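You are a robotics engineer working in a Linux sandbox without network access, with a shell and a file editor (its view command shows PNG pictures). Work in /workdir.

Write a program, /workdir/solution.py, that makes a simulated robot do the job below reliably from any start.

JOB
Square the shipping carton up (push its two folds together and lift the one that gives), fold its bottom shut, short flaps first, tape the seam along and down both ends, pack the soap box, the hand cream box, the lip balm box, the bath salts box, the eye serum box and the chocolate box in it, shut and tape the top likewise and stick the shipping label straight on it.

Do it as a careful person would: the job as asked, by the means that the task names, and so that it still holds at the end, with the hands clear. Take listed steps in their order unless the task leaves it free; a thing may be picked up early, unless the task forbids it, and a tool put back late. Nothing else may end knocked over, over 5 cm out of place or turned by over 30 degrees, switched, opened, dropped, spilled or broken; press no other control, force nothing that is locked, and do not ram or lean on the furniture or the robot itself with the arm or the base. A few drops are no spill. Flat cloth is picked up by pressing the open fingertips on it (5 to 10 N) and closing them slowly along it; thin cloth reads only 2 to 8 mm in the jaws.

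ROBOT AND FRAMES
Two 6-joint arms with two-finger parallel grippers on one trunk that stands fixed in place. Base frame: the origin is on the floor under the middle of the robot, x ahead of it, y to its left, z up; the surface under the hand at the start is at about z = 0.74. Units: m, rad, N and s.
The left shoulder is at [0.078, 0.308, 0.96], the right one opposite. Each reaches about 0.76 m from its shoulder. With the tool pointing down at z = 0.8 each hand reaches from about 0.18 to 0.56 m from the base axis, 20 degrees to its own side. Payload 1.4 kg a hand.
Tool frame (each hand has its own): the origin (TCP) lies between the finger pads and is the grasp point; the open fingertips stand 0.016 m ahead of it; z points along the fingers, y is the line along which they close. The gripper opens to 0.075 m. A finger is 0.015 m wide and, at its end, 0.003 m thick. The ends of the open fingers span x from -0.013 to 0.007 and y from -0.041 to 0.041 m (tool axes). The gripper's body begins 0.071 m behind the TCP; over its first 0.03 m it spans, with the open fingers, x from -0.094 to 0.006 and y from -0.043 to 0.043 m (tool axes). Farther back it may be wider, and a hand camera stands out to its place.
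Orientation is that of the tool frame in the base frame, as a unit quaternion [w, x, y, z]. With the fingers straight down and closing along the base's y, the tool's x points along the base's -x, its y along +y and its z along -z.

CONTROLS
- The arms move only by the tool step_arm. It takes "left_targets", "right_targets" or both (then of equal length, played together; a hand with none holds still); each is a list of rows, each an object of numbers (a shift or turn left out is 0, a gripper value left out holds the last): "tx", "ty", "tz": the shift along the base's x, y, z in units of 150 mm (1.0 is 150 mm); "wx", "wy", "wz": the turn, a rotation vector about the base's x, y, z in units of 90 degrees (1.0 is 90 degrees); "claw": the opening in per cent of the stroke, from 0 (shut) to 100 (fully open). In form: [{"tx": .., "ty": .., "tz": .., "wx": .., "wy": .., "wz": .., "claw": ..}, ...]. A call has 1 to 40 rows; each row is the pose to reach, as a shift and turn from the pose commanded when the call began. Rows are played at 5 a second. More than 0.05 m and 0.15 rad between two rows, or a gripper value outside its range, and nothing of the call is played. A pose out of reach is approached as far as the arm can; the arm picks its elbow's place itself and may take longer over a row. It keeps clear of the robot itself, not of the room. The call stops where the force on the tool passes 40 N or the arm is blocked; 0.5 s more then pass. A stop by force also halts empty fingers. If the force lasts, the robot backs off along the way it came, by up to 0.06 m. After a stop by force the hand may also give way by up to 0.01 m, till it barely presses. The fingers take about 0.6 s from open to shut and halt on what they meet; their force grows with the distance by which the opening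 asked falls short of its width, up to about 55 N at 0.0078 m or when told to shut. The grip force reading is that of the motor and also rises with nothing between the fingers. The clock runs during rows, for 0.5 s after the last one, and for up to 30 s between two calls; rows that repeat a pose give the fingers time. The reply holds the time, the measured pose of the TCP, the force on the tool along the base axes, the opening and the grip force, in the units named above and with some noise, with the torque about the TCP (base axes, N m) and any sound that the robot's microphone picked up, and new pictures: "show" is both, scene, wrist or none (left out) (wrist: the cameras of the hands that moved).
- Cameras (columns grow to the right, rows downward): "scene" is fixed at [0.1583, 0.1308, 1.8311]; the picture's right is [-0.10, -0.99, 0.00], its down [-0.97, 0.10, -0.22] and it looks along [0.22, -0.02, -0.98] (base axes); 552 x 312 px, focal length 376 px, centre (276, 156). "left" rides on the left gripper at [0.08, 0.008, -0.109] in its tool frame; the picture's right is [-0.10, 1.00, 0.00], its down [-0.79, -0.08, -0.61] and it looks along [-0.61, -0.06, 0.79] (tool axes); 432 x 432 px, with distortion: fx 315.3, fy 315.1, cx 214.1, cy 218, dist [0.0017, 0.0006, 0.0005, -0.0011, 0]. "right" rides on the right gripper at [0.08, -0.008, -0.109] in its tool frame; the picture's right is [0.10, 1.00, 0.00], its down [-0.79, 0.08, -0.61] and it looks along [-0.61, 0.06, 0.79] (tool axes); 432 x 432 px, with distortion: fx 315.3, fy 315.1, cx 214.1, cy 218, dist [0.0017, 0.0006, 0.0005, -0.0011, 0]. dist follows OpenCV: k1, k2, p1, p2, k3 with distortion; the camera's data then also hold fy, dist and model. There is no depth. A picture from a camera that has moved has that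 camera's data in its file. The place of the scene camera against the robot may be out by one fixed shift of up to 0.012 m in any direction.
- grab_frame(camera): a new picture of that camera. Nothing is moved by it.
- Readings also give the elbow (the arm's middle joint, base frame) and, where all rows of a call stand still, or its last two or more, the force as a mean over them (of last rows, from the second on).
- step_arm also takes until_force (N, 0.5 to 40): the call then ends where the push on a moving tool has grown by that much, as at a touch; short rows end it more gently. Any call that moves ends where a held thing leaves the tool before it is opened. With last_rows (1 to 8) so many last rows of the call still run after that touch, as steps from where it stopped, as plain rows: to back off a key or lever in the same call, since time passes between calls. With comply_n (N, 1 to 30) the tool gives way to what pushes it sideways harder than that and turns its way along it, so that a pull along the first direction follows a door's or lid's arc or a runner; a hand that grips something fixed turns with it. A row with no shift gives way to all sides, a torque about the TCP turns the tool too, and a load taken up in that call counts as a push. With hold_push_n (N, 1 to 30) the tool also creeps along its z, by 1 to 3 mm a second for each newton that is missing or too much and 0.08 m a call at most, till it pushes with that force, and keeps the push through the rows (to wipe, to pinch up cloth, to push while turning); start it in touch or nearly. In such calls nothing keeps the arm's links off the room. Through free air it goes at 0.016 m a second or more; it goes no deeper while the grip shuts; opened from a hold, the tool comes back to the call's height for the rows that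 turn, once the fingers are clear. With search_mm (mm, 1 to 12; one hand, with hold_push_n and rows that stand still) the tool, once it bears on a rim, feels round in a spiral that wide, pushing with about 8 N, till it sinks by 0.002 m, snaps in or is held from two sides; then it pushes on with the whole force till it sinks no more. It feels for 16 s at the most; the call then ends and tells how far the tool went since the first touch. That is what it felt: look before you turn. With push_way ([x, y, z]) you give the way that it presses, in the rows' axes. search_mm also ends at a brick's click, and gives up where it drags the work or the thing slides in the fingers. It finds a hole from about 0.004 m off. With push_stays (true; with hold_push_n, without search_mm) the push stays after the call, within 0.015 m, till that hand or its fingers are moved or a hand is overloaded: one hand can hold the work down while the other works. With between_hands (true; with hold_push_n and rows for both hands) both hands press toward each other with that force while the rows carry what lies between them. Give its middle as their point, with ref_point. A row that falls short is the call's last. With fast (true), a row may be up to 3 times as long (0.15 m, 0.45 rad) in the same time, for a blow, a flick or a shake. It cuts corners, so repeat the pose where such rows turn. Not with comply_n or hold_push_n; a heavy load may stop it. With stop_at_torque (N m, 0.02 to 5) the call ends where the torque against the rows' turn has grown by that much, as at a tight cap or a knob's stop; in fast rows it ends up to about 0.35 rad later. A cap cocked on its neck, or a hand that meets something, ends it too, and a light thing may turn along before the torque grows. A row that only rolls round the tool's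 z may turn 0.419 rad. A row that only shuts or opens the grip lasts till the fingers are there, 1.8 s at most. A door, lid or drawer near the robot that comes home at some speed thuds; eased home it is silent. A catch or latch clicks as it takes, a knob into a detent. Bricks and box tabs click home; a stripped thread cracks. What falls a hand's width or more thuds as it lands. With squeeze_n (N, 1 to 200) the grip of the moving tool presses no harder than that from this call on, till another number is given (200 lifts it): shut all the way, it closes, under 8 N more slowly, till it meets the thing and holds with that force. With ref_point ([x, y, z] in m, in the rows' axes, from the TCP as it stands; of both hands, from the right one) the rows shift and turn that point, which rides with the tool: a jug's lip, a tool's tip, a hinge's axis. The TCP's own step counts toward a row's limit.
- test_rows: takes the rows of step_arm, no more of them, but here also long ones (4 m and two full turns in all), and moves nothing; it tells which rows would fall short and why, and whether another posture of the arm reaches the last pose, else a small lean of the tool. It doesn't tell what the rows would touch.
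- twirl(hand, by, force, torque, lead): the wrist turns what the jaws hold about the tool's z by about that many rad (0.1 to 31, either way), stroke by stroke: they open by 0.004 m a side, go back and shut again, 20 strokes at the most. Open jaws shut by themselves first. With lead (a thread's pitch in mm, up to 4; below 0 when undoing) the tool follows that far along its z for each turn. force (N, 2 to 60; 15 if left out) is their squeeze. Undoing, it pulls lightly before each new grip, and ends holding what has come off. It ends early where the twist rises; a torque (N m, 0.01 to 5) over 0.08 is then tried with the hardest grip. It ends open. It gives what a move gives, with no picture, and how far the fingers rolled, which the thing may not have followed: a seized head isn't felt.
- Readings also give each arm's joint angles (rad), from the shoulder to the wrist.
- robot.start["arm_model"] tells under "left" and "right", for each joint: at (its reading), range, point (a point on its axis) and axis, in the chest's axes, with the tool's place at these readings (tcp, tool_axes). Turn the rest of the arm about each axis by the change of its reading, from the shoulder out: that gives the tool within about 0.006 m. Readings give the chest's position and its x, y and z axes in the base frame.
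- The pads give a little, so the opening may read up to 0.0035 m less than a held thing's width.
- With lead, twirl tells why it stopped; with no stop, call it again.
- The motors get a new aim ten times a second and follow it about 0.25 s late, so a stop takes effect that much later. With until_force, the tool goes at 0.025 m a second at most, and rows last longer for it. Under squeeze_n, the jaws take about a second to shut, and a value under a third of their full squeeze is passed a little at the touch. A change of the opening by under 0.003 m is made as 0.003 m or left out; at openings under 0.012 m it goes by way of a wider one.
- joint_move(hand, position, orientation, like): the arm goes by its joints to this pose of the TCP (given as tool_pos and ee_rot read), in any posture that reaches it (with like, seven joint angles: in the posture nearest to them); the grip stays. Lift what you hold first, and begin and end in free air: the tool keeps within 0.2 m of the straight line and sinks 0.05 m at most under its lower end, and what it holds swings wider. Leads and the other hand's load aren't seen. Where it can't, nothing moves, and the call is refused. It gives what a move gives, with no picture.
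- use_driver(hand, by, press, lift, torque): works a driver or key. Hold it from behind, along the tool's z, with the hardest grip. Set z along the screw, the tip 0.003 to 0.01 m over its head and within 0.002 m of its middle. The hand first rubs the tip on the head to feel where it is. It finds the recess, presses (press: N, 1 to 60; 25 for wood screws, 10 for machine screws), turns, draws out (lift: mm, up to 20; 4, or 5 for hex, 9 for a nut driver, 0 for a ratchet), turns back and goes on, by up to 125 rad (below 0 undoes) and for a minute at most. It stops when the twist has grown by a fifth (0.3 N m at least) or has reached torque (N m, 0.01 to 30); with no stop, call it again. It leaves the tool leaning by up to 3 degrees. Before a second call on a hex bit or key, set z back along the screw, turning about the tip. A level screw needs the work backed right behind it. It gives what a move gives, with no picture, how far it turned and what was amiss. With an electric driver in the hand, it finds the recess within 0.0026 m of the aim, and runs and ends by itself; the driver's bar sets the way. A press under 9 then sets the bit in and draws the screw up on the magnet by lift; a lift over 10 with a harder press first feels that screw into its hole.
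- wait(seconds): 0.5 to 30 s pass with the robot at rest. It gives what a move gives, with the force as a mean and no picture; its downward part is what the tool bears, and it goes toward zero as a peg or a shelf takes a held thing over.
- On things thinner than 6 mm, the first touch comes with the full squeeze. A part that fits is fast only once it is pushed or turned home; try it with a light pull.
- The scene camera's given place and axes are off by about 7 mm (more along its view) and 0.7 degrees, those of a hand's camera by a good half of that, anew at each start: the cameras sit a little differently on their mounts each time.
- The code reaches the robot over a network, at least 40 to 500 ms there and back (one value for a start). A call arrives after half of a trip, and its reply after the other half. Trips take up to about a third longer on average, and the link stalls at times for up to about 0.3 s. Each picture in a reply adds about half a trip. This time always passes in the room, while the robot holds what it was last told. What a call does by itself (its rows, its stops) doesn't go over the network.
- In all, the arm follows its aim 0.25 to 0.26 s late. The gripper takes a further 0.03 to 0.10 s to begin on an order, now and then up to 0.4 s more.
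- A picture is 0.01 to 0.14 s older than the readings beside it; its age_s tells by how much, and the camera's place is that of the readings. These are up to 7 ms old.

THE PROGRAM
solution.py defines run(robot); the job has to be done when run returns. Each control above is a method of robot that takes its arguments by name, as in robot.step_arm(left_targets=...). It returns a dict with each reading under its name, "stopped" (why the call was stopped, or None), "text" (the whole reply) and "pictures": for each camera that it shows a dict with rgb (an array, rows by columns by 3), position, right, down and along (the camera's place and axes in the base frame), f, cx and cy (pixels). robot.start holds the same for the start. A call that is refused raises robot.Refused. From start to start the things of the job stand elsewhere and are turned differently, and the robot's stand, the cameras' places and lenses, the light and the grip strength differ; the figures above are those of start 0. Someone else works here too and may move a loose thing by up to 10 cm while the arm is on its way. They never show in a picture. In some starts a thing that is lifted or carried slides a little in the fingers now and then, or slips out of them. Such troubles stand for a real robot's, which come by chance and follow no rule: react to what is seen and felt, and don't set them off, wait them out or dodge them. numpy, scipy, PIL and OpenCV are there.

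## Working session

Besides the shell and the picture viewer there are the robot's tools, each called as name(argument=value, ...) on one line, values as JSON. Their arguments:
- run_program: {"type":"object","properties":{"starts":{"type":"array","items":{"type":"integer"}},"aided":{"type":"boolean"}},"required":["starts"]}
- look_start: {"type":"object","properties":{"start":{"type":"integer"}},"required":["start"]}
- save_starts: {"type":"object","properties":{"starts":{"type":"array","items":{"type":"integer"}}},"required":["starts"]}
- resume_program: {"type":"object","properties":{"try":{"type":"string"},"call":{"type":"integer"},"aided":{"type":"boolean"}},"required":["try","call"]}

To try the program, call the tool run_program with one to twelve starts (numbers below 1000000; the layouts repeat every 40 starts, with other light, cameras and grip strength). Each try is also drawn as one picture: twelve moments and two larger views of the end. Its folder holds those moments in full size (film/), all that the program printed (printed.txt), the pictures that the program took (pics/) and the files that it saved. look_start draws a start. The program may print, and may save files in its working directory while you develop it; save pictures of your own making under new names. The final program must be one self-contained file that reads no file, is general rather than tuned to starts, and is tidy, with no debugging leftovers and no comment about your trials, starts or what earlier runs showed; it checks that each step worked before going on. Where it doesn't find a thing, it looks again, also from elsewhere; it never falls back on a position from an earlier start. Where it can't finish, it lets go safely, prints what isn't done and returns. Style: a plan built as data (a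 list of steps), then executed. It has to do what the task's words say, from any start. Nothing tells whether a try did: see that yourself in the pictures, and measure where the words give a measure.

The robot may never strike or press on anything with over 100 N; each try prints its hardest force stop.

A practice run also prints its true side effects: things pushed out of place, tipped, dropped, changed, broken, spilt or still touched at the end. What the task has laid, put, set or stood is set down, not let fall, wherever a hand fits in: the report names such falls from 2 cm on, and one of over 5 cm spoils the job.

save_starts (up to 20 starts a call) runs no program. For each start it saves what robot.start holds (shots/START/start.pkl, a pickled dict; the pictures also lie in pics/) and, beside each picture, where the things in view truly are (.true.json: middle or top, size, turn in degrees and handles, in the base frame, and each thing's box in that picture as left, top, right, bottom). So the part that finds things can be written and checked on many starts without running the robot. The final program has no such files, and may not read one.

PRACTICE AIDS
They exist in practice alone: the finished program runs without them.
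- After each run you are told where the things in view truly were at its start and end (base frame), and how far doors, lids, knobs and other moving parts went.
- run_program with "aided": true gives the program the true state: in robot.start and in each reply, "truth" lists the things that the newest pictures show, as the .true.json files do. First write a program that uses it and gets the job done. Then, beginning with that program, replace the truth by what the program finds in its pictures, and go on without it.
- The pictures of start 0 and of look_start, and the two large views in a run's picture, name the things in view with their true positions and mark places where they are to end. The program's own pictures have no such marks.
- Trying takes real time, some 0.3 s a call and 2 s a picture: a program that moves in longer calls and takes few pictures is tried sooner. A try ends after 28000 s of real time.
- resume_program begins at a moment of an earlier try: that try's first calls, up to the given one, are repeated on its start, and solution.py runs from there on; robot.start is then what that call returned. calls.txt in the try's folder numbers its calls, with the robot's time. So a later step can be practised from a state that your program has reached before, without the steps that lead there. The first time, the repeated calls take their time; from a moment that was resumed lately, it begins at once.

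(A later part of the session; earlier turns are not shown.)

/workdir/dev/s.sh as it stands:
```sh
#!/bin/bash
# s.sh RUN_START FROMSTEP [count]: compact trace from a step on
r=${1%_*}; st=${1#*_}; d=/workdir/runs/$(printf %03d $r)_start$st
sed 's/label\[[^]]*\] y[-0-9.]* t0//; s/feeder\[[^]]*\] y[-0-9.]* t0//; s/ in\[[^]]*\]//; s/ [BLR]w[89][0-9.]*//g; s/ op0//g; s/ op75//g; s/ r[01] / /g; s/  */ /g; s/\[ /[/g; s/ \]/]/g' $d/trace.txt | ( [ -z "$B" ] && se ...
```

```bash
cd /workdir && cat src/f_fold.py
```

```text
# ---------------------------------------------------------------- making up the carton

FOLD = 0.185
LONG_FLAP_FOLDED = 40


def slant(hand, yaw, pitch, lean, roll=0):
    """Fingers pointing down, but ahead by pitch and towards the other hand by lean."""
    return Rz(yaw) @ Ry(-pitch) @ Rx(-SIDE[hand] * lean) @ Rz(SIDE[hand] * roll) @ DOWN


def both(pose, **extra):
    """A stage in which each hand has the aim pose(hand, side)."""
    return {hand: pose(hand, SIDE[hand]) for hand in HANDS} | extra


def shut(stage):
    return {hand: stage[hand]._replace(claw=0) for hand in HANDS if hand in stage}


def make_room(job, grip):
    """Nudge aside what lies so near a fold that a slanted finger would land on it."""
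    flat, stages = job.flat, [{}, {"step": 0.008}, {"step": 0.006}, {}, {"step": 0.03}]
    things = {"left": [job.boxes[box.name].carry(box_solid(box)) for box in BOXES],
              "right": [job.gun.carry(GUN_ROLL), job.gun.carry(GUN_HANDLE)]}
    for hand, room in (("left", 0.054), ("right", 0.04)):
        side, R = SIDE[hand], slant(hand, flat.yaw, 18, -12)
        lane = flat.carry(block((grip - 0.018, side * FOLD, 0), (grip + 0.03, side * (FOLD + room - 0.003), 0)))
        if min(gap(lane, thing) for thing in things[hand]) < 0:
            for stage, (y, z) in zip(stages, ((-0.008, 0.78), (-0.008, 0.757), (room, 0.755), (0.01, 0.757), (0.01, 0.83))):
                stage[hand] = aim(flat(grip, side * (FOLD + y), z), R)
    if stages[0]:
        job.rig.swing(**{hand: target.shifted(0.07 * UP) for hand, target in shut(stages[0]).items()})
        job.rig.move(*stages, step=0.02)


def folding_spot(job):
    return job.spot if job.parking else job.spot._replace(y=max(job.spot.y, job.gun.y + 0.215))


def grip_line(flat):
    """How far beyond the walls' middle the folds are pushed, to keep the nearer hand off the shelf."""
    return np.clip(0.31 - min(flat(0, FOLD)[0], flat(0, -FOLD)[0]), -0.015, 0.025)


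def fold_axes(hand, yaw, risen=0):
    """The tool's axes at a fold: with the carton flat, and once the fold has risen fully."""
    pitch, lean = mix(V(15, 35) if hand == "left" else V(20, 6), V(10, 45), risen)
    return slant(hand, yaw, pitch, lean)


def fold_strain(job, flat):
    """Above 1 where an arm has to stretch too straight for a fold, or to lean too far from the shelf."""
    strains = []
    for hand, arm in job.rig.arms.items():
        target = aim(flat(grip_line(flat), SIDE[hand] * FOLD, TABLE), fold_axes(hand, flat.yaw))
        lean = math.degrees(np.linalg.norm(rotation_vector(clear_of_shelf(target).R @ target.R.T)))
        strains += [lean / 9, (1.2 - arm.joints(target.position, target.R)[2]) / 0.4]
    return max(strains)


def on_folds(flat, grip, heights, force=0, down=(0, 0), out=0, **extra):
    tips = {hand: flat(grip, SIDE[hand] * (FOLD + 0.002 + out), z) for hand, z in zip(HANDS, heights)}
    way = unit(tips["right"] - tips["left"])
    return both(lambda hand, side: aim(tips[hand], fold_axes(hand, flat.yaw), side * force * way - down[side < 0] * UP), **extra)


def reach_folds(job):
    """Set the fingertips down beside the folds.  Returns the heights at which they meet the table."""
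    rig, flat, grip = job.rig, job.flat, grip_line(job.flat)
    make_room(job, grip)
    rig.swing(**shut(on_folds(flat, grip, (0.85, 0.85), out=0.011)))
    rig.move(on_folds(flat, grip, (0.76, 0.76), out=0.011, step=0.025), on_folds(flat, grip, (0.73, 0.73), out=0.011, step=0.005))
    floor = V(*(rig.point(hand)[2] for hand in HANDS))
    if floor.max() > TABLE + 0.01:
        raise Trouble("a finger did not get down to the table")
    return floor


def lies_open(job):
    return job.carton and not job.guesses and job.carton.skew > -70


def shift_flat(job):
    """Slide the flat carton, between the fingertips, to where both hands reach its folds with ease."""
    if lies_open(job):
        return
    job.carton, job.guesses = None, []
    look_at_flat(job)
    if fold_strain(job, job.flat) > 1:
        rig, flat, grip = job.rig, job.flat, grip_line(job.flat)
        way = [flat.towards(Place(0.44, flat.y, 0), share) for share in np.arange(0, 1.01, 0.1)]
        last = next((k + 1 for k, place in enumerate(way) if fold_strain(job, place) < 0.4), len(way))
        *way, end = way[:last + 1]
        low = reach_folds(job) + 0.003
        rig.move(on_folds(flat, grip, low, out=0.011), *(on_folds(place, grip, low, 7) for place in (*way, end, end)),
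                 on_folds(end, grip, low), on_folds(end, grip, low + 0.01, out=0.008), on_folds(end, grip, low + 0.12, step=0.03))
        look_at_flat(job)


def open_sleeve(job):
    """Push the folds together, lift the one that gives, open the sleeve past square and lay it on its long wall."""
    rig, flat, grip, goal = job.rig, job.flat, grip_line(job.flat), Place(0.425, folding_spot(job).y, 0)
    floor = reach_folds(job)
    expect_sleeve(job, goal)

    def push(force, lift, down, **extra):
        return on_folds(flat, grip, floor + (lift, 0.001), force, (down, 1), **extra)

    def opened(front, end, force, step=0.015, out=0, up=0):
        """The front wall and the right end wall rise by these angles from the corner that stays on the table."""
        share = ramp(max(front + end, 2 * end), 35, 150)
        corner = Place(*flat(grip, -0.035)[:2], flat.yaw).towards(Place(*goal(grip, -0.112)[:2], 0), share)
        left = corner(0, 0.2215 * cosd(front) + out, floor[0] + 0.2215 * sind(front) + up)
        right = corner(0, -0.151 * cosd(end) - out, floor[1] + 0.149 * sind(end) + up / 3)
        way = force * unit(right - left)
        return {"left": aim(left, fold_axes("left", corner.yaw, share), way),
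                "right": aim(right, fold_axes("right", corner.yaw, share), -way), "step": step}

    rig.move(push(0, 0.003, 0, out=0.011), push(3, 0.002, 0), push(3, 0, 5, hold=2))
    rig.move(push(21, 0, 3, hold=2), push(21, 0.022, 0, step=0.006, hold=2), opened(11, 4, 21, 0.008),
             opened(11, 12, 15, 0.008), opened(10, 25, 11, 0.008), opened(15, 42, 7))
    rig.move(opened(27, 58, 5), opened(38, 78, 5), opened(42, 93, 6), opened(42, 93, 8))
    rig.wait(10)
    rig.move(opened(42, 93, 5), opened(30, 90, 3), opened(18, 87, 1), opened(7, 86, 0, out=0.006),
             opened(7, 86, 0, out=0.03), opened(7, 86, 0, 0.03, out=0.05, up=0.22))


def expect_sleeve(job, place):
    job.carton = Carton(place, 0, (0, 0, 0, 0), 1)
    job.guesses = [job.carton._replace(skew=skew) for skew in (0, -20, -40, -60)]


def push_past_square(job):
    """Right a sleeve that lies askew: push its right end wall over, while the left fingertip keeps it from sliding."""
    rig, place, skew = job.rig, job.carton.place, job.carton.skew
    corner = Place(*place(0, -HALF_LENGTH - HALF_WIDTH * sind(skew))[:2], place.yaw)
    expect_sleeve(job, Place(*corner(0, HALF_LENGTH)[:2], place.yaw))

    def pushed(angle, force=0, out=0, up=0, **extra):
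        rise, face = V(0, -cosd(angle), sind(angle)), V(0, sind(angle), cosd(angle))
        left = corner(0, 2 * HALF_LENGTH + CARD_THICKNESS + out, TABLE + 0.006 + up)
        right = corner(*(0.13 * rise - CARD_THICKNESS * face + V(0, -out, TABLE + CARD_THICKNESS + up / 2)))
        return {"left": aim(left, slant("left", place.yaw, 10, 52), force * place.axes @ V(0, -face[1], 0)),
                "right": aim(right, slant("right", place.yaw, 10, 45), force * place.axes @ face), **extra}

    rig.swing(**shut(pushed(90 + skew, out=0.04, up=0.22)))
    rig.move(pushed(90 + skew, out=0.02, up=0.02, step=0.025), pushed(90 + skew, out=0.012), pushed(90 + skew, 2),
             *(pushed(angle, 4) for angle in np.linspace(90 + skew, 120, 5)))
    rig.wait(10)
    rig.move(pushed(120, 1), pushed(105), pushed(90, step=0.006), pushed(90, out=0.02), pushed(90, out=0.05, up=0.22, step=0.03))


def square_up(job):
    (push_past_square if lies_open(job) else open_sleeve)(job)


def is_square(job):
    look_at_carton(job)
    return abs(job.carton.skew) < 12


def flap_pinch(job, place, hand, side, roll, lean, rise=90, bend=None):
    """A pinch on the far or the near long flap, with the carton's open end risen so far from the level."""
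    half, skew = (HINGE_BOTTOM_UP + FLAP - TABLE) / 2, job.carton.skew
    body = place.axes @ Ry(rise - 90)
    flap = Ry(-side * job.carton.flaps[side < 0:][2] if bend is None else bend)
    middle = place(z=TABLE + half * sind(rise) + (HALF_WIDTH + CARD_THICKNESS) * cosd(rise))
    hinge = side * (HALF_WIDTH + 0.002) * Rz(skew)[:, 0] + (job.hinge - TABLE - half) * UP
    return aim(middle + body @ (hinge + flap @ V(0, 0, 0.056)), body @ flap @ slant(hand, 0, 0, lean, roll), ref=ZERO)


def backed(target, by, claw=None):
    return target.shifted(-by * target.R[:, 2])._replace(claw=claw)


def carry_by_flap(job, ways, path):
    """Take the pinch that suits the arms best, and follow path(way) with it."""
    rig = job.rig
    way = max(ways, key=lambda way: min(rig.arms[way[0]].margin(backed(target, 0.02)) for target in path(way)))
    hand, (first, *further) = way[0], path(way)
    rig.swing(**{other: rig.home(other) for other in HANDS} | {hand: backed(first, 0.065, STROKE)})
    rig.go(hand, first, step=0.02)
    rig.move({hand: further[0]._replace(claw=0), "hold": 4})
    if rig.opening(hand) < 0.0008:
        raise Trouble("the flap is not between the fingers")
    rig.go(hand, *further[1:], step=0.015)
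    rig.grip(hand, 0.04)
    rig.go(hand, backed(further[-1], 0.07), step=0.02)


def stand_up(job):
    """Pinch the upper bottom flap of the lying sleeve, and tip the sleeve up by it."""
    place, goal = job.carton.place, folding_spot(job)

    def path(way):
        bent = flap_pinch(job, place, *way, 0, 30)
        return [bent.shifted(-0.016 * UP), bent] + [
            flap_pinch(job, place.towards(goal, ramp(rise, 25, 90)), *way, rise, 5).shifted(lift * UP)
            for rise, lift in ((25, 0.02), (40, 0.035), (60, 0.035), (75, 0.03), (90, 0.025), (90, 0.01), (90, 0.001))]

    if job.carton.lying:
        job.guesses = [job.carton._replace(place=goal, lying=0), job.carton]
        carry_by_flap(job, itertools.product(HANDS, [1], [-90], (25, 35)), path)
    else:
        haul(job, goal)


def is_at(job, goal):
    return job.carton.place.distance(goal) < 0.015 and abs(job.carton.place.yaw - goal.yaw) < 5


def haul(job, goal):
    """Slide the standing carton to the goal by one of its upright long flaps."""
    def path(way):
        return [flap_pinch(job, place.towards(goal, share), *way).shifted(lift * UP)
                for share, lift in ((0, 0), (0, 0), (0.1, 0.003), (0.5, 0.003), (0.9, 0.003), (1, 0))]

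    place, sides = job.carton.place, [side for side, lean in zip((1, -1), job.carton.flaps[2:]) if lean < 30]
    if sides and not is_at(job, goal):
        job.guesses = [job.carton._replace(place=goal), job.carton]
        carry_by_flap(job, itertools.product(HANDS, sides, (-90, 90), (5, 25)), path)


def keep_at_spot(job):
    """Haul the carton back if it has got far from where it is worked at."""
    goal = folding_spot(job)
    if job.carton.place.distance(goal) > 0.035 or abs(job.carton.place.yaw - goal.yaw) > 12:
        haul(job, goal)
        look_at_carton(job)


def ready_to_fold(job):
    look_at_carton(job)
    return not job.carton.lying and is_at(job, folding_spot(job))


def fold_short_flaps(job):
    """Fold both short flaps in well past level and hold them there, so that they stay about level."""
    keep_at_spot(job)
    expect_flaps(job, (85, 85) + job.carton.flaps[2:])
    rig, place = job.rig, job.carton.place

    def pressed(angle, force, out=0, up=0, **extra):
        def pose(hand, side):
            rise, face = V(0, -side * sind(angle), cosd(angle)), V(0, side * cosd(angle), sind(angle))
            point = place(*(V(0, side * HALF_LENGTH, job.hinge + up) + 0.052 * rise + (0.008 + out) * face))
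            R = slant(hand, place.yaw, 25 - 0.08 * max(angle, 0), np.interp(angle, (0, 90, 135), (45, 35, 27)))
            return aim(point, R, -force * place.axes @ (face if angle > 0 else V(0, side, 0)))
        return both(pose, **extra)

    if min(job.carton.flaps[:2]) < -15:
        outside = both(lambda hand, side: pressed(-80, 0, 0.015)[hand].shifted(0.03 * side * place.axes[:, 1]))
        rig.swing(**shut(both(lambda hand, side: outside[hand].shifted(0.09 * UP))))
        rig.move(outside | {"step": 0.02}, pressed(-80, 0, 0.015), pressed(-70, 8, hold=2), pressed(-50, 8), pressed(-25, 6))
    else:
        rig.swing(**shut(pressed(0, 0, 0.07, 0.03)))
        rig.move(pressed(0, 0, 0.02, step=0.03), pressed(0, 0))
    rig.move(*(pressed(angle, 6) for angle in (0, 30, 60, 90, 115, 135)))
    rig.wait(12)
    depth = job.hinge - max(rig.point(hand)[2] for hand in HANDS)
    rig.move(*(pressed(angle, 0) for angle in (110, 80, 50, 20)), pressed(0, 0, 0.05, 0.05), step=0.02)
    look_at_carton(job)
    if depth < 0.03:
        raise Trouble("a short flap did not go far enough down")


def fold_long_flaps(job):
    """Crease the near flap and then the far one; each time the other hand keeps the carton from sliding.

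    On its way down a long flap catches on the short flaps' edges, and slides over them under a steady push.
    """
    keep_at_spot(job)
    expect_flaps(job, (85, 85, 50, 50))
    job.bare = set(HANDS)
    rig, place, hinge, more = job.rig, job.carton.place, job.hinge, job.failures

    def flap(hand, angle, force, out, up, aside):
        side = SIDE[hand]
        rise, face = V(-side * sind(angle), 0, cosd(angle)), V(side * cosd(angle), 0, sind(angle))
        point = V(side * HALF_WIDTH, side * aside, hinge + up) + (0.005 + out) * face
        if hand == "left":
            return aim(place(*point + 0.052 * rise), slant(hand, place.yaw, 14 + 60 * aside, 52, -25), -force * place.axes @ face)
        lever, pitch, lean = (np.interp(angle, (0, 55, 90), values) for values in ((0.057, 0.053, 0.048), (45, 42, 33), (35, 32, 22)))
        return aim(place(*point + lever * rise), slant(hand, place.yaw, pitch, lean, 10), -force * place.axes @ face)

    def flaps(far, near, far_force=0, near_force=0, out=0, up=0, aside=0, **extra):
        return {"left": flap("left", far, far_force, out, up, aside), "right": flap("right", near, near_force, out, up, aside), **extra}

    def wall(across=0, out=0, up=0):
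        return aim(place(-HALF_WIDTH - 0.008 - out, 0, hinge + up - 0.02), slant("right", place.yaw, 38, 32, 55),
                   place.axes @ V(across, 0, 0))

    def hooked(angle, force=0, out=0, **extra):
        """The flat of the left fingers lies across the far flap's edge, so that it cannot slip over it."""
        share, rise, face = ramp(angle, 40, 62), Ry(-angle) @ UP, Ry(-max(angle, 48)) @ V(1, 0, 0)
        point = place(*(V(HALF_WIDTH, mix(-0.022, -0.012, share), hinge) + mix(FLAP, 0.057, share) * rise + (0.005 + out) * face))
        R = slant("left", place.yaw, np.interp(angle, (30, 90), (35, 12)), 45, -90)
        return {"left": aim(point, R, -force * place.axes @ face, mix(V(-0.005, -0.01, -0.024), TIP, share)),
                "right": wall(force * face[0]), **extra}

    def is_past_the_catch():
        return (rig.point("left") - rig.point("right")) @ place.axes[:, 0] < 0.101

    clear = {"left": hooked(0, 0, 0.03)["left"].shifted(V(0, 0.12, 0.04)), "right": wall(0, 0.03, 0.1)}
    if job.carton.flaps[3] < LONG_FLAP_FOLDED:
        rig.swing(**shut(flaps(0, 0, out=0.025, up=0.05, aside=0.17)))
        rig.move(flaps(0, 0, out=0.03, up=0.012, aside=0.12, step=0.03), flaps(0, 0, out=0.03, up=0.012, step=0.025),
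                 flaps(0, 0, out=0.005), flaps(3, 3, 5, 5), flaps(15, 18, 7, 7), flaps(20, 30, 7.5, 7.5))
        for force in np.arange(8.5, 13, 0.4):
            rig.move(flaps(20, 42, 7.5, force, hold=4))
            if is_past_the_catch():
                rig.move(flaps(20, 55, 5.5, 10, hold=2), flaps(18, 70, 3.5, 10), flaps(15, 88, 0.5, 11))
                rig.wait(5)
                rig.move(flaps(12, 88), flaps(10, 60), step=0.015)
                break
        rig.move(flaps(0, 35, out=0.02))
    else:
        rig.swing(**shut(clear))
    if job.carton.flaps[2] < LONG_FLAP_FOLDED:
        rig.move(hooked(0, 0, 0.02, right=wall(0, 0.02, 0.05)), {"right": wall(0, 0.015)}, hooked(0), step=0.015)
        rig.move(hooked(10, 7), hooked(28, 8), hooked(42, 9 + more, hold=10), hooked(52, 11 + more, hold=3),
                 hooked(62, 11 + more, hold=2), hooked(75, 10), hooked(88, 12), may_stop=True)
        rig.wait(5)
        rig.move(hooked(88), hooked(65, right=wall(0, 0.015)), hooked(45, 0, 0.015, right=wall(0, 0.02, 0.03)))
    rig.move(clear, step=0.03)


def long_flaps_folded(job):
    look_at_carton(job)
    return min(job.carton.flaps[2:]) > LONG_FLAP_FOLDED
```

```bash
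cd /workdir && cat src/y_plan.py src/z_dev.py dev/build.py
```

```text
# ---------------------------------------------------------------- the plan

# After a failure the plan is taken up again so many steps back; a step that finds its work done does nothing.
Step = namedtuple("Step", "name action check arguments back", defaults=(None, (), 0))
TRIES = 5


def sealing(face):
    return [
        Step(f"fold the short {face} flaps", fold_short_flaps),
        Step(f"fold the long {face} flaps", fold_long_flaps, long_flaps_folded),
        Step("set the carton right", present_bare_end),
        Step(f"tape the {face} from one end", tape_end, back=1),
        Step("turn the carton round", present_bare_end),
        Step(f"tape the {face} from the other end", tape_end, back=1),
        Step(f"lay the gun down and inspect the {face} tape", park_gun, is_taped, back=4),
    ]


PLAN = [
    Step("calibrate the arms", calibrate),
    Step("find the things", take_stock),
    Step("clear the spot to work at", clear_spot),
    Step("bring the flat carton within easy reach", shift_flat),
    Step("square the carton up", square_up, is_square, back=1),
    Step("stand it bottom up", stand_up, ready_to_fold),
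    *sealing("bottom"),
    Step("turn the carton over", turn_over, is_top_up),
    Step("spread the short top flaps", spread_short_flaps, short_flaps_spread),
    *(Step(f"pack the {box.name}", pack, is_packed, (box,)) for box in BOXES),
    *sealing("top"),
    Step("put the tape gun back", restore_gun, gun_is_back),
    Step("take the label", take_label, holds_label),
    Step("lay the label on the carton", lay_label),
    Step("press the label down", press_label, is_labelled),
    Step("take the hands away", stand_clear),
]


def withdraw(job):
    """Draw the hands back and up out of whatever they were doing, and find the carton anew."""
    rig, stages, rests = job.rig, [{}, {}], {}
    rig.wait(1)
    for hand in HANDS:
        p, R = rig.pose(hand)
        if isinstance(job.held.get(hand), Grasp) and rig.opening(hand) < 0.012:
            del job.held[hand]
        start, height, grasp = aim(p, R, ref=ZERO), job.hinge + 0.11, job.held.get(hand)
        if grasp is None:
            start, rests[hand] = backed(start, 0.04, min(rig.opening(hand) + 0.012, STROKE)), rig.home(hand)
        elif hand == "right" and isinstance(grasp, Grasp):
            start, rests[hand] = grasp.aim(p, R @ grasp.axes.T, grasp.at), gun_ready(job)
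            height = max(1.03, height + p[2] - (p + R @ grasp.axes.T @ (ROLLER - grasp.at))[2])
        stages[0][hand], stages[1][hand] = start, start.shifted(max(height - start.position[2], 0) * UP)
    rig.move(*stages, step=0.02, may_stop=True)
    rig.swing(**rests)
    if job.carton and job.free_hands:
        look_at_carton(job)


def let_go(job):
    """Lay down what the hands hold, and take them away."""
    if isinstance(job.held.get("right"), Grasp):
        park_gun(job)
    if "left" in job.held:
        put_aside(job, min(BOXES, key=lambda box: abs(box.width - job.rig.opening("left"))))
    stand_clear(job)


def attempt(job, step):
    """Do a step and check it.  Returns whether it worked."""
    try:
        step.action(job, *step.arguments)
        if step.check is None or step.check(job, *step.arguments):
            return True
        print(f"{step.name}: that did not work")
    except (Trouble, job.rig.robot.Refused) as trouble:
        print(f"{step.name}: {trouble}")
    return False


def execute(job, number=0):
    """Work through the plan.  Returns the steps that are not done."""
    failures = Counter()
    while number < len(PLAN) and failures[number] < TRIES:
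        job.failures = failures[number]
        if attempt(job, PLAN[number]):
            number += 1
        else:
            failures[number] += 1
            attempt(job, Step("withdraw", withdraw))
            number -= PLAN[number].back * (failures[number] < TRIES)
    return PLAN[number:]


def run(robot):
    job = Job(robot)
    left_over = execute(job)
    if left_over:
        attempt(job, Step("let go", let_go))
        print("Not done: " + "; ".join(step.name for step in left_over))
    else:
        print("Done.")


# ================================================================ dev harness
import pickle as _pk, io as _io, zlib as _zl, base64 as _b64, traceback as _tb
np.set_printoptions(suppress=True, linewidth=200)
def T(*a):
    with open("trace.txt", "a") as f: print(*a, file=f)
class _P(_pk.Pickler):
    def persistent_id(s, o):
        if isinstance(o, type) and globals().get(o.__name__) is o: return o.__name__
        if isinstance(o, Spy): return "SPY"
class _U(_pk.Unpickler):
    def persistent_load(s, n): return globals()[n]
def truth_line(tr, only=None):
    out = []; fl = []
    for t in tr or []:
        n = t["name"]
        if n.startswith("shipping carton") and "now" in t: w = n.split()[2:4]; fl.append(w[0][0].upper() + w[1][0] + f"{t['now']:g}")
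        elif n == "shipping carton": out.append(f"C{t['centre']} y{t['yaw']:g} t{t['tilt']}")
        elif n == "shipping carton inside": out.append(f"in{t['top']}")
        elif only and any(k in n for k in only) and "centre" in t: out.append(f"{n.split()[-1 if 'box' not in n else 0]}{t['centre']} y{t.get('yaw')} t{t.get('tilt')}")
    return " ".join(out + sorted(fl))
class Spy:
    def __init__(s, robot): s.r = robot; s.start = robot.start; s.Refused = robot.Refused; s.n = 0; s.t = robot.start.get("t", 0); s.truth = None
    def __getattr__(s, name):
        def call(**k):
            try: rep = getattr(s.r, name)(**k)
            except s.Refused as e: T("REFUSED", str(e)[:200]); raise
            s.n += 1; s.t = rep.get("t", s.t); s.truth = rep.get("truth")
            extra = [l[:140] for l in rep["text"].split("\n") if not l.startswith(("t:", "left_", "right_", "left joints", "right joints", "chest", "truth", "stops so far", "picture"))]
            if name == "grab_frame": T(f"[{s.n}] {k['camera']} t={s.t:.0f}", truth_line(s.truth, DEV.get("show")))
            elif extra: T(f"[{s.n}] NOTE", extra)
            with open("log.pkl", "ab") as f: _pk.dump(dict(n=s.n, call=name, **{a: v for a, v in rep.items() if a != "pictures"}), f)
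            return rep
        return call
_play, _move, _locate, _fit_arms = Rig.play, Rig.move, locate, fit_arms
def play(s, paths, **o):
    r = _play(s, paths, **o); line = f"[{s.robot.n}] t={s.robot.t:.0f}"
    for h, path in paths.items():
        a = path[-1]; p, R = s.pose(h); give = max(np.degrees(np.linalg.norm(rotation_vector(s.arms[h].pose(s.arms[h].solve(t)[0])[1] @ t.R.T))) for t in path)
        line += f" | {h[0]} {(p + R @ a.ref).round(3)} e{((p + R @ a.ref - a.point) * 1000).round(0)} r{np.degrees(np.linalg.norm(rotation_vector(R @ a.R.T))):.0f} F{V(*s.reading[h + '_contact_force']).round(0)} op{s.opening(h) * 1000:.0f}" + (f" GIVE{give:.0f}" if give > 2 else "")
    T(line.replace(". ", " ").replace(".]", "]"), r or "")
    return r
def move(s, *stages, **o):
    if not DEV.get("watching") or not DEV.get("since", 0) <= s.robot.n < DEV.get("until", 9999): return _move(s, *stages, **o)
    k = DEV.get("split", 99)
    for i in range(0, len(stages), k):
        r = _move(s, *stages[i:i + k], **o); s.robot.grab_frame(camera="scene")
        if r: return r
def locate(*a, **k):
    f = _locate(*a, **k); T("    fit", None if f.x is None else f.x.round(3), f"share {f.share:.2f} n {f.count}"); return f
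def fit_arms(*a):
    f = _fit_arms(*a); T("    arms", f.x[:3].round(3), f"share {f.share:.2f} n {f.count}", np.degrees(f.x[3:9]).round(1), np.degrees(f.x[21:27]).round(1)); return f
Rig.play, Rig.move = play, move
_print = print
def print(*a, file=None):
    if file: return _print(*a, file=file)
    _print(*a); T("PRINT", *a)
_attempt, _slippage, _tape_shows = attempt, slippage, tape_shows
class Stop(BaseException): pass
def slippage(job, hand, grasp, solid, *a):
    old = job.held[hand]; r = _slippage(job, hand, grasp, solid, *a); g = job.held[hand]; p, R = job.rig.pose(hand); note = ""
    t = next((t for t in SPY.truth or [] if "gun" in t["name"] and "centre" in t), None)
    if hand == "right" and t:
        true = (V(*t["centre"]) - p) @ R; seen = (V(0, 0, 0.003) - g.at) @ g.axes; note = f"true {(true * 1000).round(0)} seen {(seen * 1000).round(0)}"
        if DEV.get("guard") and np.abs(true - seen)[::2].max() > 0.008 and r is not None: job.held[hand] = old; note += " GUARD"; r = 0 * r
    T("    GRASP", hand, r if r is None else (r * (1000, 1000, 1)).round(1), note); return r
def tape_shows(*a):
    r = _tape_shows(*a); T("    TAPE", r.round(2)); return r
def attempt(job, step):
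    k = next((i for i, s in enumerate(PLAN) if s is step), None)
    if k is not None and k >= DEV.get("stop", 99): raise Stop
    T(f"==== {k} {step.name}"); DEV["watching"] = k in DEV.get("watch", ())
    ok = _attempt(job, step)
    if ok and k is not None:
        job.rig.reading.pop("pictures", None); b = _io.BytesIO(); _P(b).dump((k + 1, SPY.n, job))
        with open(f"state_{k + 1}.txt", "w") as f: f.write(f"{SPY.n} {round(SPY.t, 2)} " + _b64.b64encode(_zl.compress(b.getvalue())).decode())
    return ok
def run(robot):
    global SPY
    SPY = Spy(robot); first = 0
    if DEV["states"]:
        loaded = [_U(_io.BytesIO(_zl.decompress(_b64.b64decode(b)))).load() for b in DEV["states"].values()]
        first, SPY.n, job = min(loaded, key=lambda e: sum(np.abs(np.subtract(e[2].rig.reading[k], robot.start[k])).sum() for k in ("left_joint angles", "right_joint angles") if k in robot.start))
        for k, v in Job(SPY).__dict__.items(): job.__dict__.setdefault(k, v)
        for k, v in Rig(SPY).__dict__.items(): job.rig.__dict__.setdefault(k, v)
        if "hinge" in job.__dict__:
            job.carton = job.carton and job.carton._replace(hinge=min((HINGE_BOTTOM_UP, HINGE_TOP_UP), key=lambda h: abs(h - job.__dict__["hinge"]))); del job.__dict__["hinge"]
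            job.held = {"right": job.grasp} if job.grasp else {}; job.bare = set(HANDS); job.parking = job.gun if first > 7 else None
            if job.carton: job.boxes = {b.name: job.boxes.get(b.name) or berth_of(job, b) for b in BOXES}
            first -= first > 7
    else: job = Job(SPY)
    first += DEV.get("shift", 0)
    if "at" in DEV:
        job.rig.reading.update(robot.start); SPY.n = DEV["at"]; job.rig.adrift = True
        for h in HANDS: job.rig.forget(h)
    if "before" in DEV: DEV["before"](job)
    try:
        if "at" in DEV: attempt(job, Step("withdraw", withdraw))
        rest = execute(job, first)
        if rest: print("FAILED", rest[0].name); attempt(job, Step("let go", let_go))
        else: print("ok", SPY.n, round(SPY.t))
    except Stop: print("stopped", SPY.n, round(SPY.t))
    except Exception: T(_tb.format_exc()); print(_tb.format_exc()[-200:]); return
    if "after" in DEV: DEV["after"](job)
"""build.py [final] [stop=N] [watch=a,b] [split=k] [show=box,gun] [tries=n] [from=RUN_START:STEP ...] [extra=file]"""
import sys,glob,py_compile
src=''.join(open(f).read() for f in sorted(glob.glob('/workdir/src/[a-y]_*.py')))
if 'final' not in sys.argv:
    D={'states':{}}; extra=''
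    for a in sys.argv[1:]:
        k,v=a.split('=')
        if k=='from':
            run,step=v.split(':'); r,_,st=run.partition('_'); d=glob.glob(f'/workdir/runs/{int(r):03d}_start{st or "*"}')[0]; n,t,b=open(f'{d}/state_{step}.txt').read().split(); D['states'][float(t)]=b; print('resume',d.split('/')[-1],'call',n)
        elif k=='watch': D[k]=[int(x) for x in v.split(',')]
        elif k=='show': D[k]=v.split(',')
        elif k=='extra': extra+=open(v).read()
        elif k=='tries': extra+=f'\nTRIES = {v}\n'
        else: D[k]=int(v)
    src+=f'\nDEV = {D!r}\n'+open('/workdir/src/z_dev.py').read()+extra
open('/workdir/solution.py','w').write(src); py_compile.compile('/workdir/solution.py',doraise=True); print(len(src.split('\n')),'lines')
```

```bash
cd /workdir && python3 dev/build.py stop=6
```

```text
2283 lines
```

run_program(starts=[66,84,77,58], aided=true)

```text
start 66: the program ran to its end; ended at 231 s after 82 calls; force stops 1, the hardest at 40 N; side effects: none; picture: runs/101_start66/film.png
truly, at the start (base frame, m): soap box middle [0.231, 0.371, 0.754], turned -85.0 degrees; shipping carton inside top [0.391, 0.23, 0.818], turned -118.0 degrees; hand cream box middle [0.229, 0.472, 0.755], turned -83.0 degrees; lip balm box middle [0.391, 0.449, 0.752], turned -89.0 degrees; bath salts box middle [0.356, 0.513, 0.756], turned -91.0 degrees; eye serum box middle [0.516, 0.458, 0.756], turned -71.0 degrees; chocolate box middle [0.454, 0.565, 0.751], turned -91.0 degrees; shipping label middle [0.32, -0.317, 0.815], turned -89.0 degrees; shipping carton right bottom flap middle [0.268, 0.086, 0.744], turned to -0.0 degrees (shut 90.0, open 0.0); shipping carton right wall middle [0.34, 0.047, 0.744], turned to 2.0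 degrees (shut 90.0, open 0.0); shipping carton back bottom flap middle [0.281, 0.119, 0.751], turned to 0.0 degrees (shut 90.0, open 0.0); shipping carton back wall middle [0.357, 0.078, 0.751], turned to 178.0 degrees (shut 90.0, open 0.0); shipping carton back top flap middle [0.433, 0.037, 0.751], turned to 0.0 degrees (shut 90.0, open 0.0); flat cocoa foundation bottle middle [0.38, 0.76, 0.787], turned -99.0 degrees; blue tape gun middle [0.395, -0.17, 0.769], turned -2.0 degrees; shipping carton front bottom flap middle [0.352, 0.251, 0.742], turned to 0.0 degrees (shut 90.0, open 0.0)
truly, at the end (base frame, m): shipping carton middle [0.343, 0.076, 0.864], turned -75.0 degrees; soap box middle [0.231, 0.371, 0.754], turned -85.0 degrees; shipping carton inside top [0.417, 0.096, 0.906], turned -75.0 degrees; hand cream box middle [0.229, 0.472, 0.755], turned -83.0 degrees; lip balm box middle [0.391, 0.449, 0.752], turned -89.0 degrees; bath salts box middle [0.356, 0.513, 0.756], turned -91.0 degrees; eye serum box middle [0.516, 0.458, 0.756], turned -71.0 degrees; chocolate box middle [0.454, 0.565, 0.751], turned -91.0 degrees; shipping label middle [0.32, -0.317, 0.815], turned -89.0 degrees; shipping carton front bottom flap middle [0.343, 0.076, 0.95], turned to 0.7 degrees (shut 90.0, open 0.0); shipping carton left bottom flap middle [0.39, 0.201, 0.946], turned to 0.0 degrees (shut 90.0, open 0.0); shipping carton right bottom flap middle [0.446, -0.015, 0.946], turned to -0.0 degrees (shut 90.0, open 0.0); shipping carton left wall middle [0.39, 0.201, 0.864], turned to 87.4 degrees (shut 90.0, open 0.0); shipping carton back bottom flap middle [0.496, 0.11, 0.95], turned to -4.0 degrees (shut 90.0, open 0.0); shipping carton right wall middle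 [0.447, -0.015, 0.864], turned to 87.4 degrees (shut 90.0, open 0.0); shipping carton back wall middle [0.493, 0.109, 0.864], turned to 92.6 degrees (shut 90.0, open 0.0)
truly, parts that move: shipping carton right bottom flap turns from 90 (shut) to 0 (open) degrees: -0 at the start, -0 to -0 on the way, -0 at the end; shipping carton right wall turns from 90 (shut) to 0 (open) degrees: 2 at the start, 2 to 135 on the way, 87.4 at the end; shipping carton back bottom flap turns from 90 (shut) to 0 (open) degrees: 0 at the start, -19.2 to 0.1 on the way, -4 at the end; shipping carton back wall turns from 90 (shut) to 0 (open) degrees: 178 at the start, 45 to 178 on the way, 92.6 at the end; shipping carton back top flap turns from 90 (shut) to 0 (open) degrees: 0 at the start, 0 to 0.1 on the way, 0.1 at the end; shipping carton front bottom flap turns from 90 (shut) to 0 (open) degrees: 0 at the start, 0 to 0.8 on the way, 0.7 at the end; shipping carton left bottom flap turns from 90 (shut) to 0 (open) degrees: 0 at the start, 0 to 0 on the way, 0 at the end; shipping carton left wall turns from 90 (shut) to 0 (open) degrees: 2 at the start, 2 to 135 on the way, 87.4 at the end
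square the carton up: the move was stopped: stopped in row 5 (left hand): the force on the tool passed its limit at 40 N (the readings are from after the stop); the commanded pose is now the measured one
stopped 82 230

start 84: the program ran to its end; ended at 155 s after 60 calls; force stops 0; side effects: none; picture: runs/101_start84/film.png
truly, at the start (base frame, m): shipping carton middle [0.471, 0.168, 0.742], turned -122.0 degrees; soap box middle [0.263, 0.379, 0.754], turned -88.0 degrees; shipping carton inside top [0.435, 0.19, 0.818], turned -122.0 degrees; hand cream box middle [0.277, 0.469, 0.755], turned -121.0 degrees; lip balm box middle [0.359, 0.386, 0.752], turned -72.0 degrees; bath salts box middle [0.403, 0.487, 0.756], turned -116.0 degrees; eye serum box middle [0.521, 0.34, 0.756], turned -111.0 degrees; chocolate box middle [0.555, 0.474, 0.751], turned -119.0 degrees; shipping label middle [0.356, -0.36, 0.815], turned -88.0 degrees; shipping carton right bottom flap middle [0.304, 0.053, 0.744], turned to -0.0 degrees (shut 90.0, open 0.0); shipping carton back bottom flap middle [0.319, 0.085, 0.751], turned to 0.0 degrees (shut 90.0, open 0.0); shipping carton right wall middle [0.374, 0.01, 0.744], turned to 2.0 degrees (shut 90.0, open 0.0); shipping carton back wall middle [0.392, 0.04, 0.751], turned to 178.0 degrees (shut 90.0, open 0.0); shipping carton back top flap middle [0.466, -0.005, 0.751], turned to 0.0 degrees (shut 90.0, open 0.0); shipping carton left bottom flap middle [0.419, 0.241, 0.748], turned to 0.0 degrees (shut 90.0, open 0.0); shipping carton front bottom flap middle [0.397, 0.213, 0.742], turned to 0.0 degrees (shut 90.0, open 0.0)
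truly, at the end (base frame, m): shipping carton middle [0.34, 0.084, 0.864], turned -76.0 degrees; soap box middle [0.263, 0.379, 0.754], turned -88.0 degrees; shipping carton inside top [0.414, 0.103, 0.906], turned -76.0 degrees; hand cream box middle [0.277, 0.469, 0.755], turned -121.0 degrees; lip balm box middle [0.359, 0.386, 0.752], turned -72.0 degrees; bath salts box middle [0.403, 0.487, 0.756], turned -116.0 degrees; eye serum box middle [0.545, 0.401, 0.756], turned -90.0 degrees; shipping label middle [0.356, -0.36, 0.815], turned -88.0 degrees; shipping carton left bottom flap middle [0.389, 0.208, 0.946], turned to 0.0 degrees (shut 90.0, open 0.0); shipping carton front bottom flap middle [0.34, 0.084, 0.95], turned to 0.1 degrees (shut 90.0, open 0.0); shipping carton right bottom flap middle [0.442, -0.01, 0.946], turned to -0.0 degrees (shut 90.0, open 0.0); shipping carton left wall middle [0.389, 0.208, 0.864], turned to 87.0 degrees (shut 90.0, open 0.0); shipping carton back bottom flap middle [0.494, 0.114, 0.95], turned to -4.4 degrees (shut 90.0, open 0.0); shipping carton right wall middle [0.442, -0.01, 0.864], turned to 87.0 degrees (shut 90.0, open 0.0); shipping carton back wall middle [0.491, 0.114, 0.864], turned to 93.0 degrees (shut 90.0, open 0.0); shipping carton front top flap middle [0.341, 0.084, 0.778], turned to 1.3 degrees (shut 90.0, open 0.0)
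truly, parts that move: shipping carton right bottom flap turns from 90 (shut) to 0 (open) degrees: -0 at the start, -0 to -0 on the way, -0 at the end; shipping carton back bottom flap turns from 90 (shut) to 0 (open) degrees: 0 at the start, -17.3 to 0.1 on the way, -4.4 at the end; shipping carton right wall turns from 90 (shut) to 0 (open) degrees: 2 at the start, 2 to 135 on the way, 87 at the end; shipping carton back wall turns from 90 (shut) to 0 (open) degrees: 178 at the start, 45 to 178 on the way, 93 at the end; shipping carton back top flap turns from 90 (shut) to 0 (open) degrees: 0 at the start, 0 to 0.1 on the way, 0.1 at the end; shipping carton left bottom flap turns from 90 (shut) to 0 (open) degrees: 0 at the start, 0 to 0 on the way, 0 at the end; shipping carton front bottom flap turns from 90 (shut) to 0 (open) degrees: 0 at the start, 0 to 0.1 on the way, 0.1 at the end; shipping carton left wall turns from 90 (shut) to 0 (open) degrees: 2 at the start, 2 to 135 on the way, 87 at the end
stopped 60 155

start 77: the program ran to its end; ended at 211 s after 115 calls; force stops 0; side effects: none; picture: runs/101_start77/film.png
truly, at the start (base frame, m): shipping carton middle [0.423, 0.064, 0.742], turned -127.0 degrees; soap box middle [0.257, 0.31, 0.754], turned -84.0 degrees; shipping carton inside top [0.39, 0.089, 0.818], turned -127.0 degrees; hand cream box middle [0.268, 0.421, 0.755], turned -94.0 degrees; lip balm box middle [0.478, 0.302, 0.752], turned -100.0 degrees; bath salts box middle [0.416, 0.409, 0.756], turned -54.0 degrees; eye serum box middle [0.495, 0.234, 0.756], turned -92.0 degrees; chocolate box middle [0.552, 0.391, 0.751], turned -81.0 degrees; shipping label middle [0.296, -0.41, 0.815], turned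 -88.0 degrees; shipping carton back bottom flap middle [0.264, -0.003, 0.751], turned to 0.0 degrees (shut 90.0, open 0.0); shipping carton back wall middle [0.332, -0.055, 0.751], turned to 178.0 degrees (shut 90.0, open 0.0); shipping carton back top flap middle [0.401, -0.108, 0.751], turned to 0.0 degrees (shut 90.0, open 0.0); shipping carton front bottom flap middle [0.355, 0.116, 0.742], turned to 0.0 degrees (shut 90.0, open 0.0); shipping carton left bottom flap middle [0.379, 0.142, 0.748], turned to 0.0 degrees (shut 90.0, open 0.0); shipping carton left wall middle [0.445, 0.092, 0.748], turned to 2.0 degrees (shut 90.0, open 0.0); shipping carton front top flap middle [0.492, 0.011, 0.742], turned to 0.0 degrees (shut 90.0, open 0.0)
truly, at the end (base frame, m): soap box middle [0.257, 0.31, 0.754], turned -84.0 degrees; shipping carton inside top [0.39, 0.089, 0.818], turned -127.0 degrees; hand cream box middle [0.268, 0.421, 0.755], turned -94.0 degrees; lip balm box middle [0.369, 0.495, 0.752], turned -90.0 degrees; bath salts box middle [0.416, 0.409, 0.756], turned -54.0 degrees; eye serum box middle [0.491, 0.498, 0.756], turned -110.0 degrees; chocolate box middle [0.552, 0.391, 0.751], turned -81.0 degrees; shipping carton right wall middle [0.311, -0.083, 0.744], turned to 2.0 degrees (shut 90.0, open 0.0); label feeder middle [0.322, -0.409, 0.777], turned -88.0 degrees; shipping carton right bottom flap middle [0.246, -0.033, 0.744], turned to -0.0 degrees (shut 90.0, open 0.0); shipping carton front bottom flap middle [0.355, 0.116, 0.742], turned to 0.0 degrees (shut 90.0, open 0.0); shipping carton left bottom flap middle [0.379, 0.142, 0.748], turned to 0.0 degrees (shut 90.0, open 0.0); shipping carton back wall middle [0.332, -0.055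, 0.751], turned to 178.0 degrees (shut 90.0, open 0.0); shipping carton right top flap middle [0.376, -0.133, 0.744], turned to -0.0 degrees (shut 90.0, open 0.0); blue tape gun middle [0.402, -0.216, 0.769], turned 0.0 degrees; shipping carton back bottom flap middle [0.264, -0.003, 0.751], turned to 0.0 degrees (shut 90.0, open 0.0)
truly, parts that move: shipping carton back bottom flap turns from 90 (shut) to 0 (open) degrees: 0 at the start, 0 to 0 on the way, 0 at the end; shipping carton back wall turns from 90 (shut) to 0 (open) degrees: 178 at the start, 178 to 178 on the way, 178 at the end; shipping carton back top flap turns from 90 (shut) to 0 (open) degrees: 0 at the start, 0 to 0 on the way, 0 at the end; shipping carton front bottom flap turns from 90 (shut) to 0 (open) degrees: 0 at the start, 0 to 0 on the way, 0 at the end; shipping carton left bottom flap turns from 90 (shut) to 0 (open) degrees: 0 at the start, 0 to 0 on the way, 0 at the end; shipping carton left wall turns from 90 (shut) to 0 (open) degrees: 2 at the start, 2 to 2 on the way, 2 at the end; shipping carton front top flap turns from 90 (shut) to 0 (open) degrees: 0 at the start, 0 to 0 on the way, 0 at the end; shipping carton right bottom flap turns from 90 (shut) to 0 (open) degrees: -0 at the start, -0 to -0 on the way, -0 at the end
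bring the flat carton within easy reach: the carton does not lie flat
bring the flat carton within easy reach: the carton does not lie flat
bring the flat carton within easy reach: the carton does not lie flat
bring the flat carton within easy reach: the carton does not lie flat
bring the flat carton within easy reach: the carton does not lie flat
FAILED bring the flat carton within easy reach

start 58: the program ran to its end; ended at 166 s after 59 calls; force stops 0; side effects: none; picture: runs/101_start58/film.png
truly, at the start (base frame, m): shipping carton middle [0.541, 0.204, 0.742], turned -101.0 degrees; soap box middle [0.346, 0.327, 0.754], turned -55.0 degrees; shipping carton inside top [0.5, 0.212, 0.818], turned -101.0 degrees; hand cream box middle [0.321, 0.437, 0.755], turned -80.0 degrees; lip balm box middle [0.468, 0.363, 0.752], turned -90.0 degrees; bath salts box middle [0.449, 0.44, 0.756], turned -99.0 degrees; eye serum box middle [0.6, 0.372, 0.756], turned -81.0 degrees; chocolate box middle [0.633, 0.464, 0.751], turned -77.0 degrees; shipping label middle [0.412, -0.369, 0.815], turned -93.0 degrees; shipping carton right bottom flap middle [0.426, 0.037, 0.744], turned to -0.0 degrees (shut 90.0, open 0.0); shipping carton back bottom flap middle [0.429, 0.072, 0.751], turned to 0.0 degrees (shut 90.0, open 0.0); shipping carton left bottom flap middle [0.467, 0.254, 0.748], turned to 0.0 degrees (shut 90.0, open 0.0); shipping carton front bottom flap middle [0.456, 0.22, 0.742], turned to 0.0 degrees (shut 90.0, open 0.0); shipping carton back wall middle [0.514, 0.057, 0.751], turned to 178.0 degrees (shut 90.0, open 0.0); shipping carton left wall middle [0.548, 0.238, 0.748], turned to 2.0 degrees (shut 90.0, open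 0.0); blue tape gun middle [0.471, -0.21, 0.769], turned 5.0 degrees
truly, at the end (base frame, m): shipping carton middle [0.34, 0.07, 0.864], turned -75.0 degrees; soap box middle [0.346, 0.327, 0.754], turned -55.0 degrees; shipping carton inside top [0.415, 0.09, 0.906], turned -75.0 degrees; hand cream box middle [0.321, 0.437, 0.755], turned -80.0 degrees; eye serum box middle [0.6, 0.382, 0.756], turned -92.0 degrees; chocolate box middle [0.633, 0.464, 0.751], turned -77.0 degrees; shipping label middle [0.412, -0.369, 0.815], turned -93.0 degrees; shipping carton left bottom flap middle [0.387, 0.195, 0.946], turned to -0.0 degrees (shut 90.0, open 0.0); shipping carton front bottom flap middle [0.34, 0.07, 0.95], turned to 0.0 degrees (shut 90.0, open 0.0); shipping carton right bottom flap middle [0.443, -0.022, 0.946], turned to 0.1 degrees (shut 90.0, open 0.0); shipping carton left wall middle [0.387, 0.195, 0.864], turned to 87.6 degrees (shut 90.0, open 0.0); shipping carton back bottom flap middle [0.494, 0.104, 0.95], turned to -5.1 degrees (shut 90.0, open 0.0); shipping carton right wall middle [0.444, -0.022, 0.864], turned to 87.6 degrees (shut 90.0, open 0.0); shipping carton back wall middle [0.49, 0.103, 0.864], turned to 92.4 degrees (shut 90.0, open 0.0); shipping carton front top flap middle [0.341, 0.07, 0.778], turned to 1.5 degrees (shut 90.0, open 0.0); shipping carton left top flap middle [0.387, 0.195, 0.782], turned to 0.0 degrees (shut 90.0, open 0.0)
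truly, parts that move: shipping carton right bottom flap turns from 90 (shut) to 0 (open) degrees: -0 at the start, -0 to 0.1 on the way, 0.1 at the end; shipping carton back bottom flap turns from 90 (shut) to 0 (open) degrees: 0 at the start, -19 to 0 on the way, -5.1 at the end; shipping carton left bottom flap turns from 90 (shut) to 0 (open) degrees: 0 at the start, 0 to 0 on the way, -0 at the end; shipping carton front bottom flap turns from 90 (shut) to 0 (open) degrees: 0 at the start, 0 to 0.1 on the way, 0 at the end; shipping carton back wall turns from 90 (shut) to 0 (open) degrees: 178 at the start, 45 to 178 on the way, 92.4 at the end; shipping carton left wall turns from 90 (shut) to 0 (open) degrees: 2 at the start, 2 to 135 on the way, 87.6 at the end; shipping carton left top flap turns from 90 (shut) to 0 (open) degrees: 0 at the start, 0 to 0 on the way, 0 at the end; shipping carton front top flap turns from 90 (shut) to 0 (open) degrees: 0 at the start, 0 to 1.5 on the way, 1.5 at the end
stopped 59 165
```

```bash
cd /workdir; dev/s.sh 101_start66 3 40; dev/s.sh 101_start66 4 40; echo; dev/s.sh 101_start77 3 12; grep -n "def look_at_flat" -A22 src/e_job.py
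```

```text
92:def look_at_flat(job):
93-    def sees_flat():
94-        target = job.flat(z=TABLE)
95-        fit = find_flat(look(job.rig, **{hand: (target + mirrored(hand, (-0.16, 0.2, 0.38)), target, -60) for hand in HANDS}))
96-        if found(fit, 120, 0.75):
97-            job.flat = Place(*fit.x[:2], wrap(fit.x[2], 180))
98-            return True
99-        return False
100-
101-    if not (sees_flat() or look_for_flat(job) and sees_flat()):
102-        raise Trouble("the carton does not lie flat")
103-
104-
105-def calibrate(job):
106-    views = look_for_flat(job)
107-    for stations in zip(CALIBRATION_VIEWS, CALIBRATION_VIEWS[::-1]):
108-        views += look(job.rig, **{hand: (mirrored(hand, eye), job.flat(z=TABLE), roll)
109-                                  for hand, (eye, roll) in zip(HANDS, stations)})
110-    fit = fit_arms(views, job.flat)
111-    if not found(fit, 500, 0.85):
112-        raise Trouble("the views of the flat carton do not agree")
113-    job.flat = Place(*fit.x[:3])
114-sed: can't read /workdir/runs/101_startstart66/trace.txt: No such file or directory
sed: can't read /workdir/runs/101_startstart66/trace.txt: No such file or directory
sed: can't read /workdir/runs/101_startstart77/trace.txt: No such file or directory
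```

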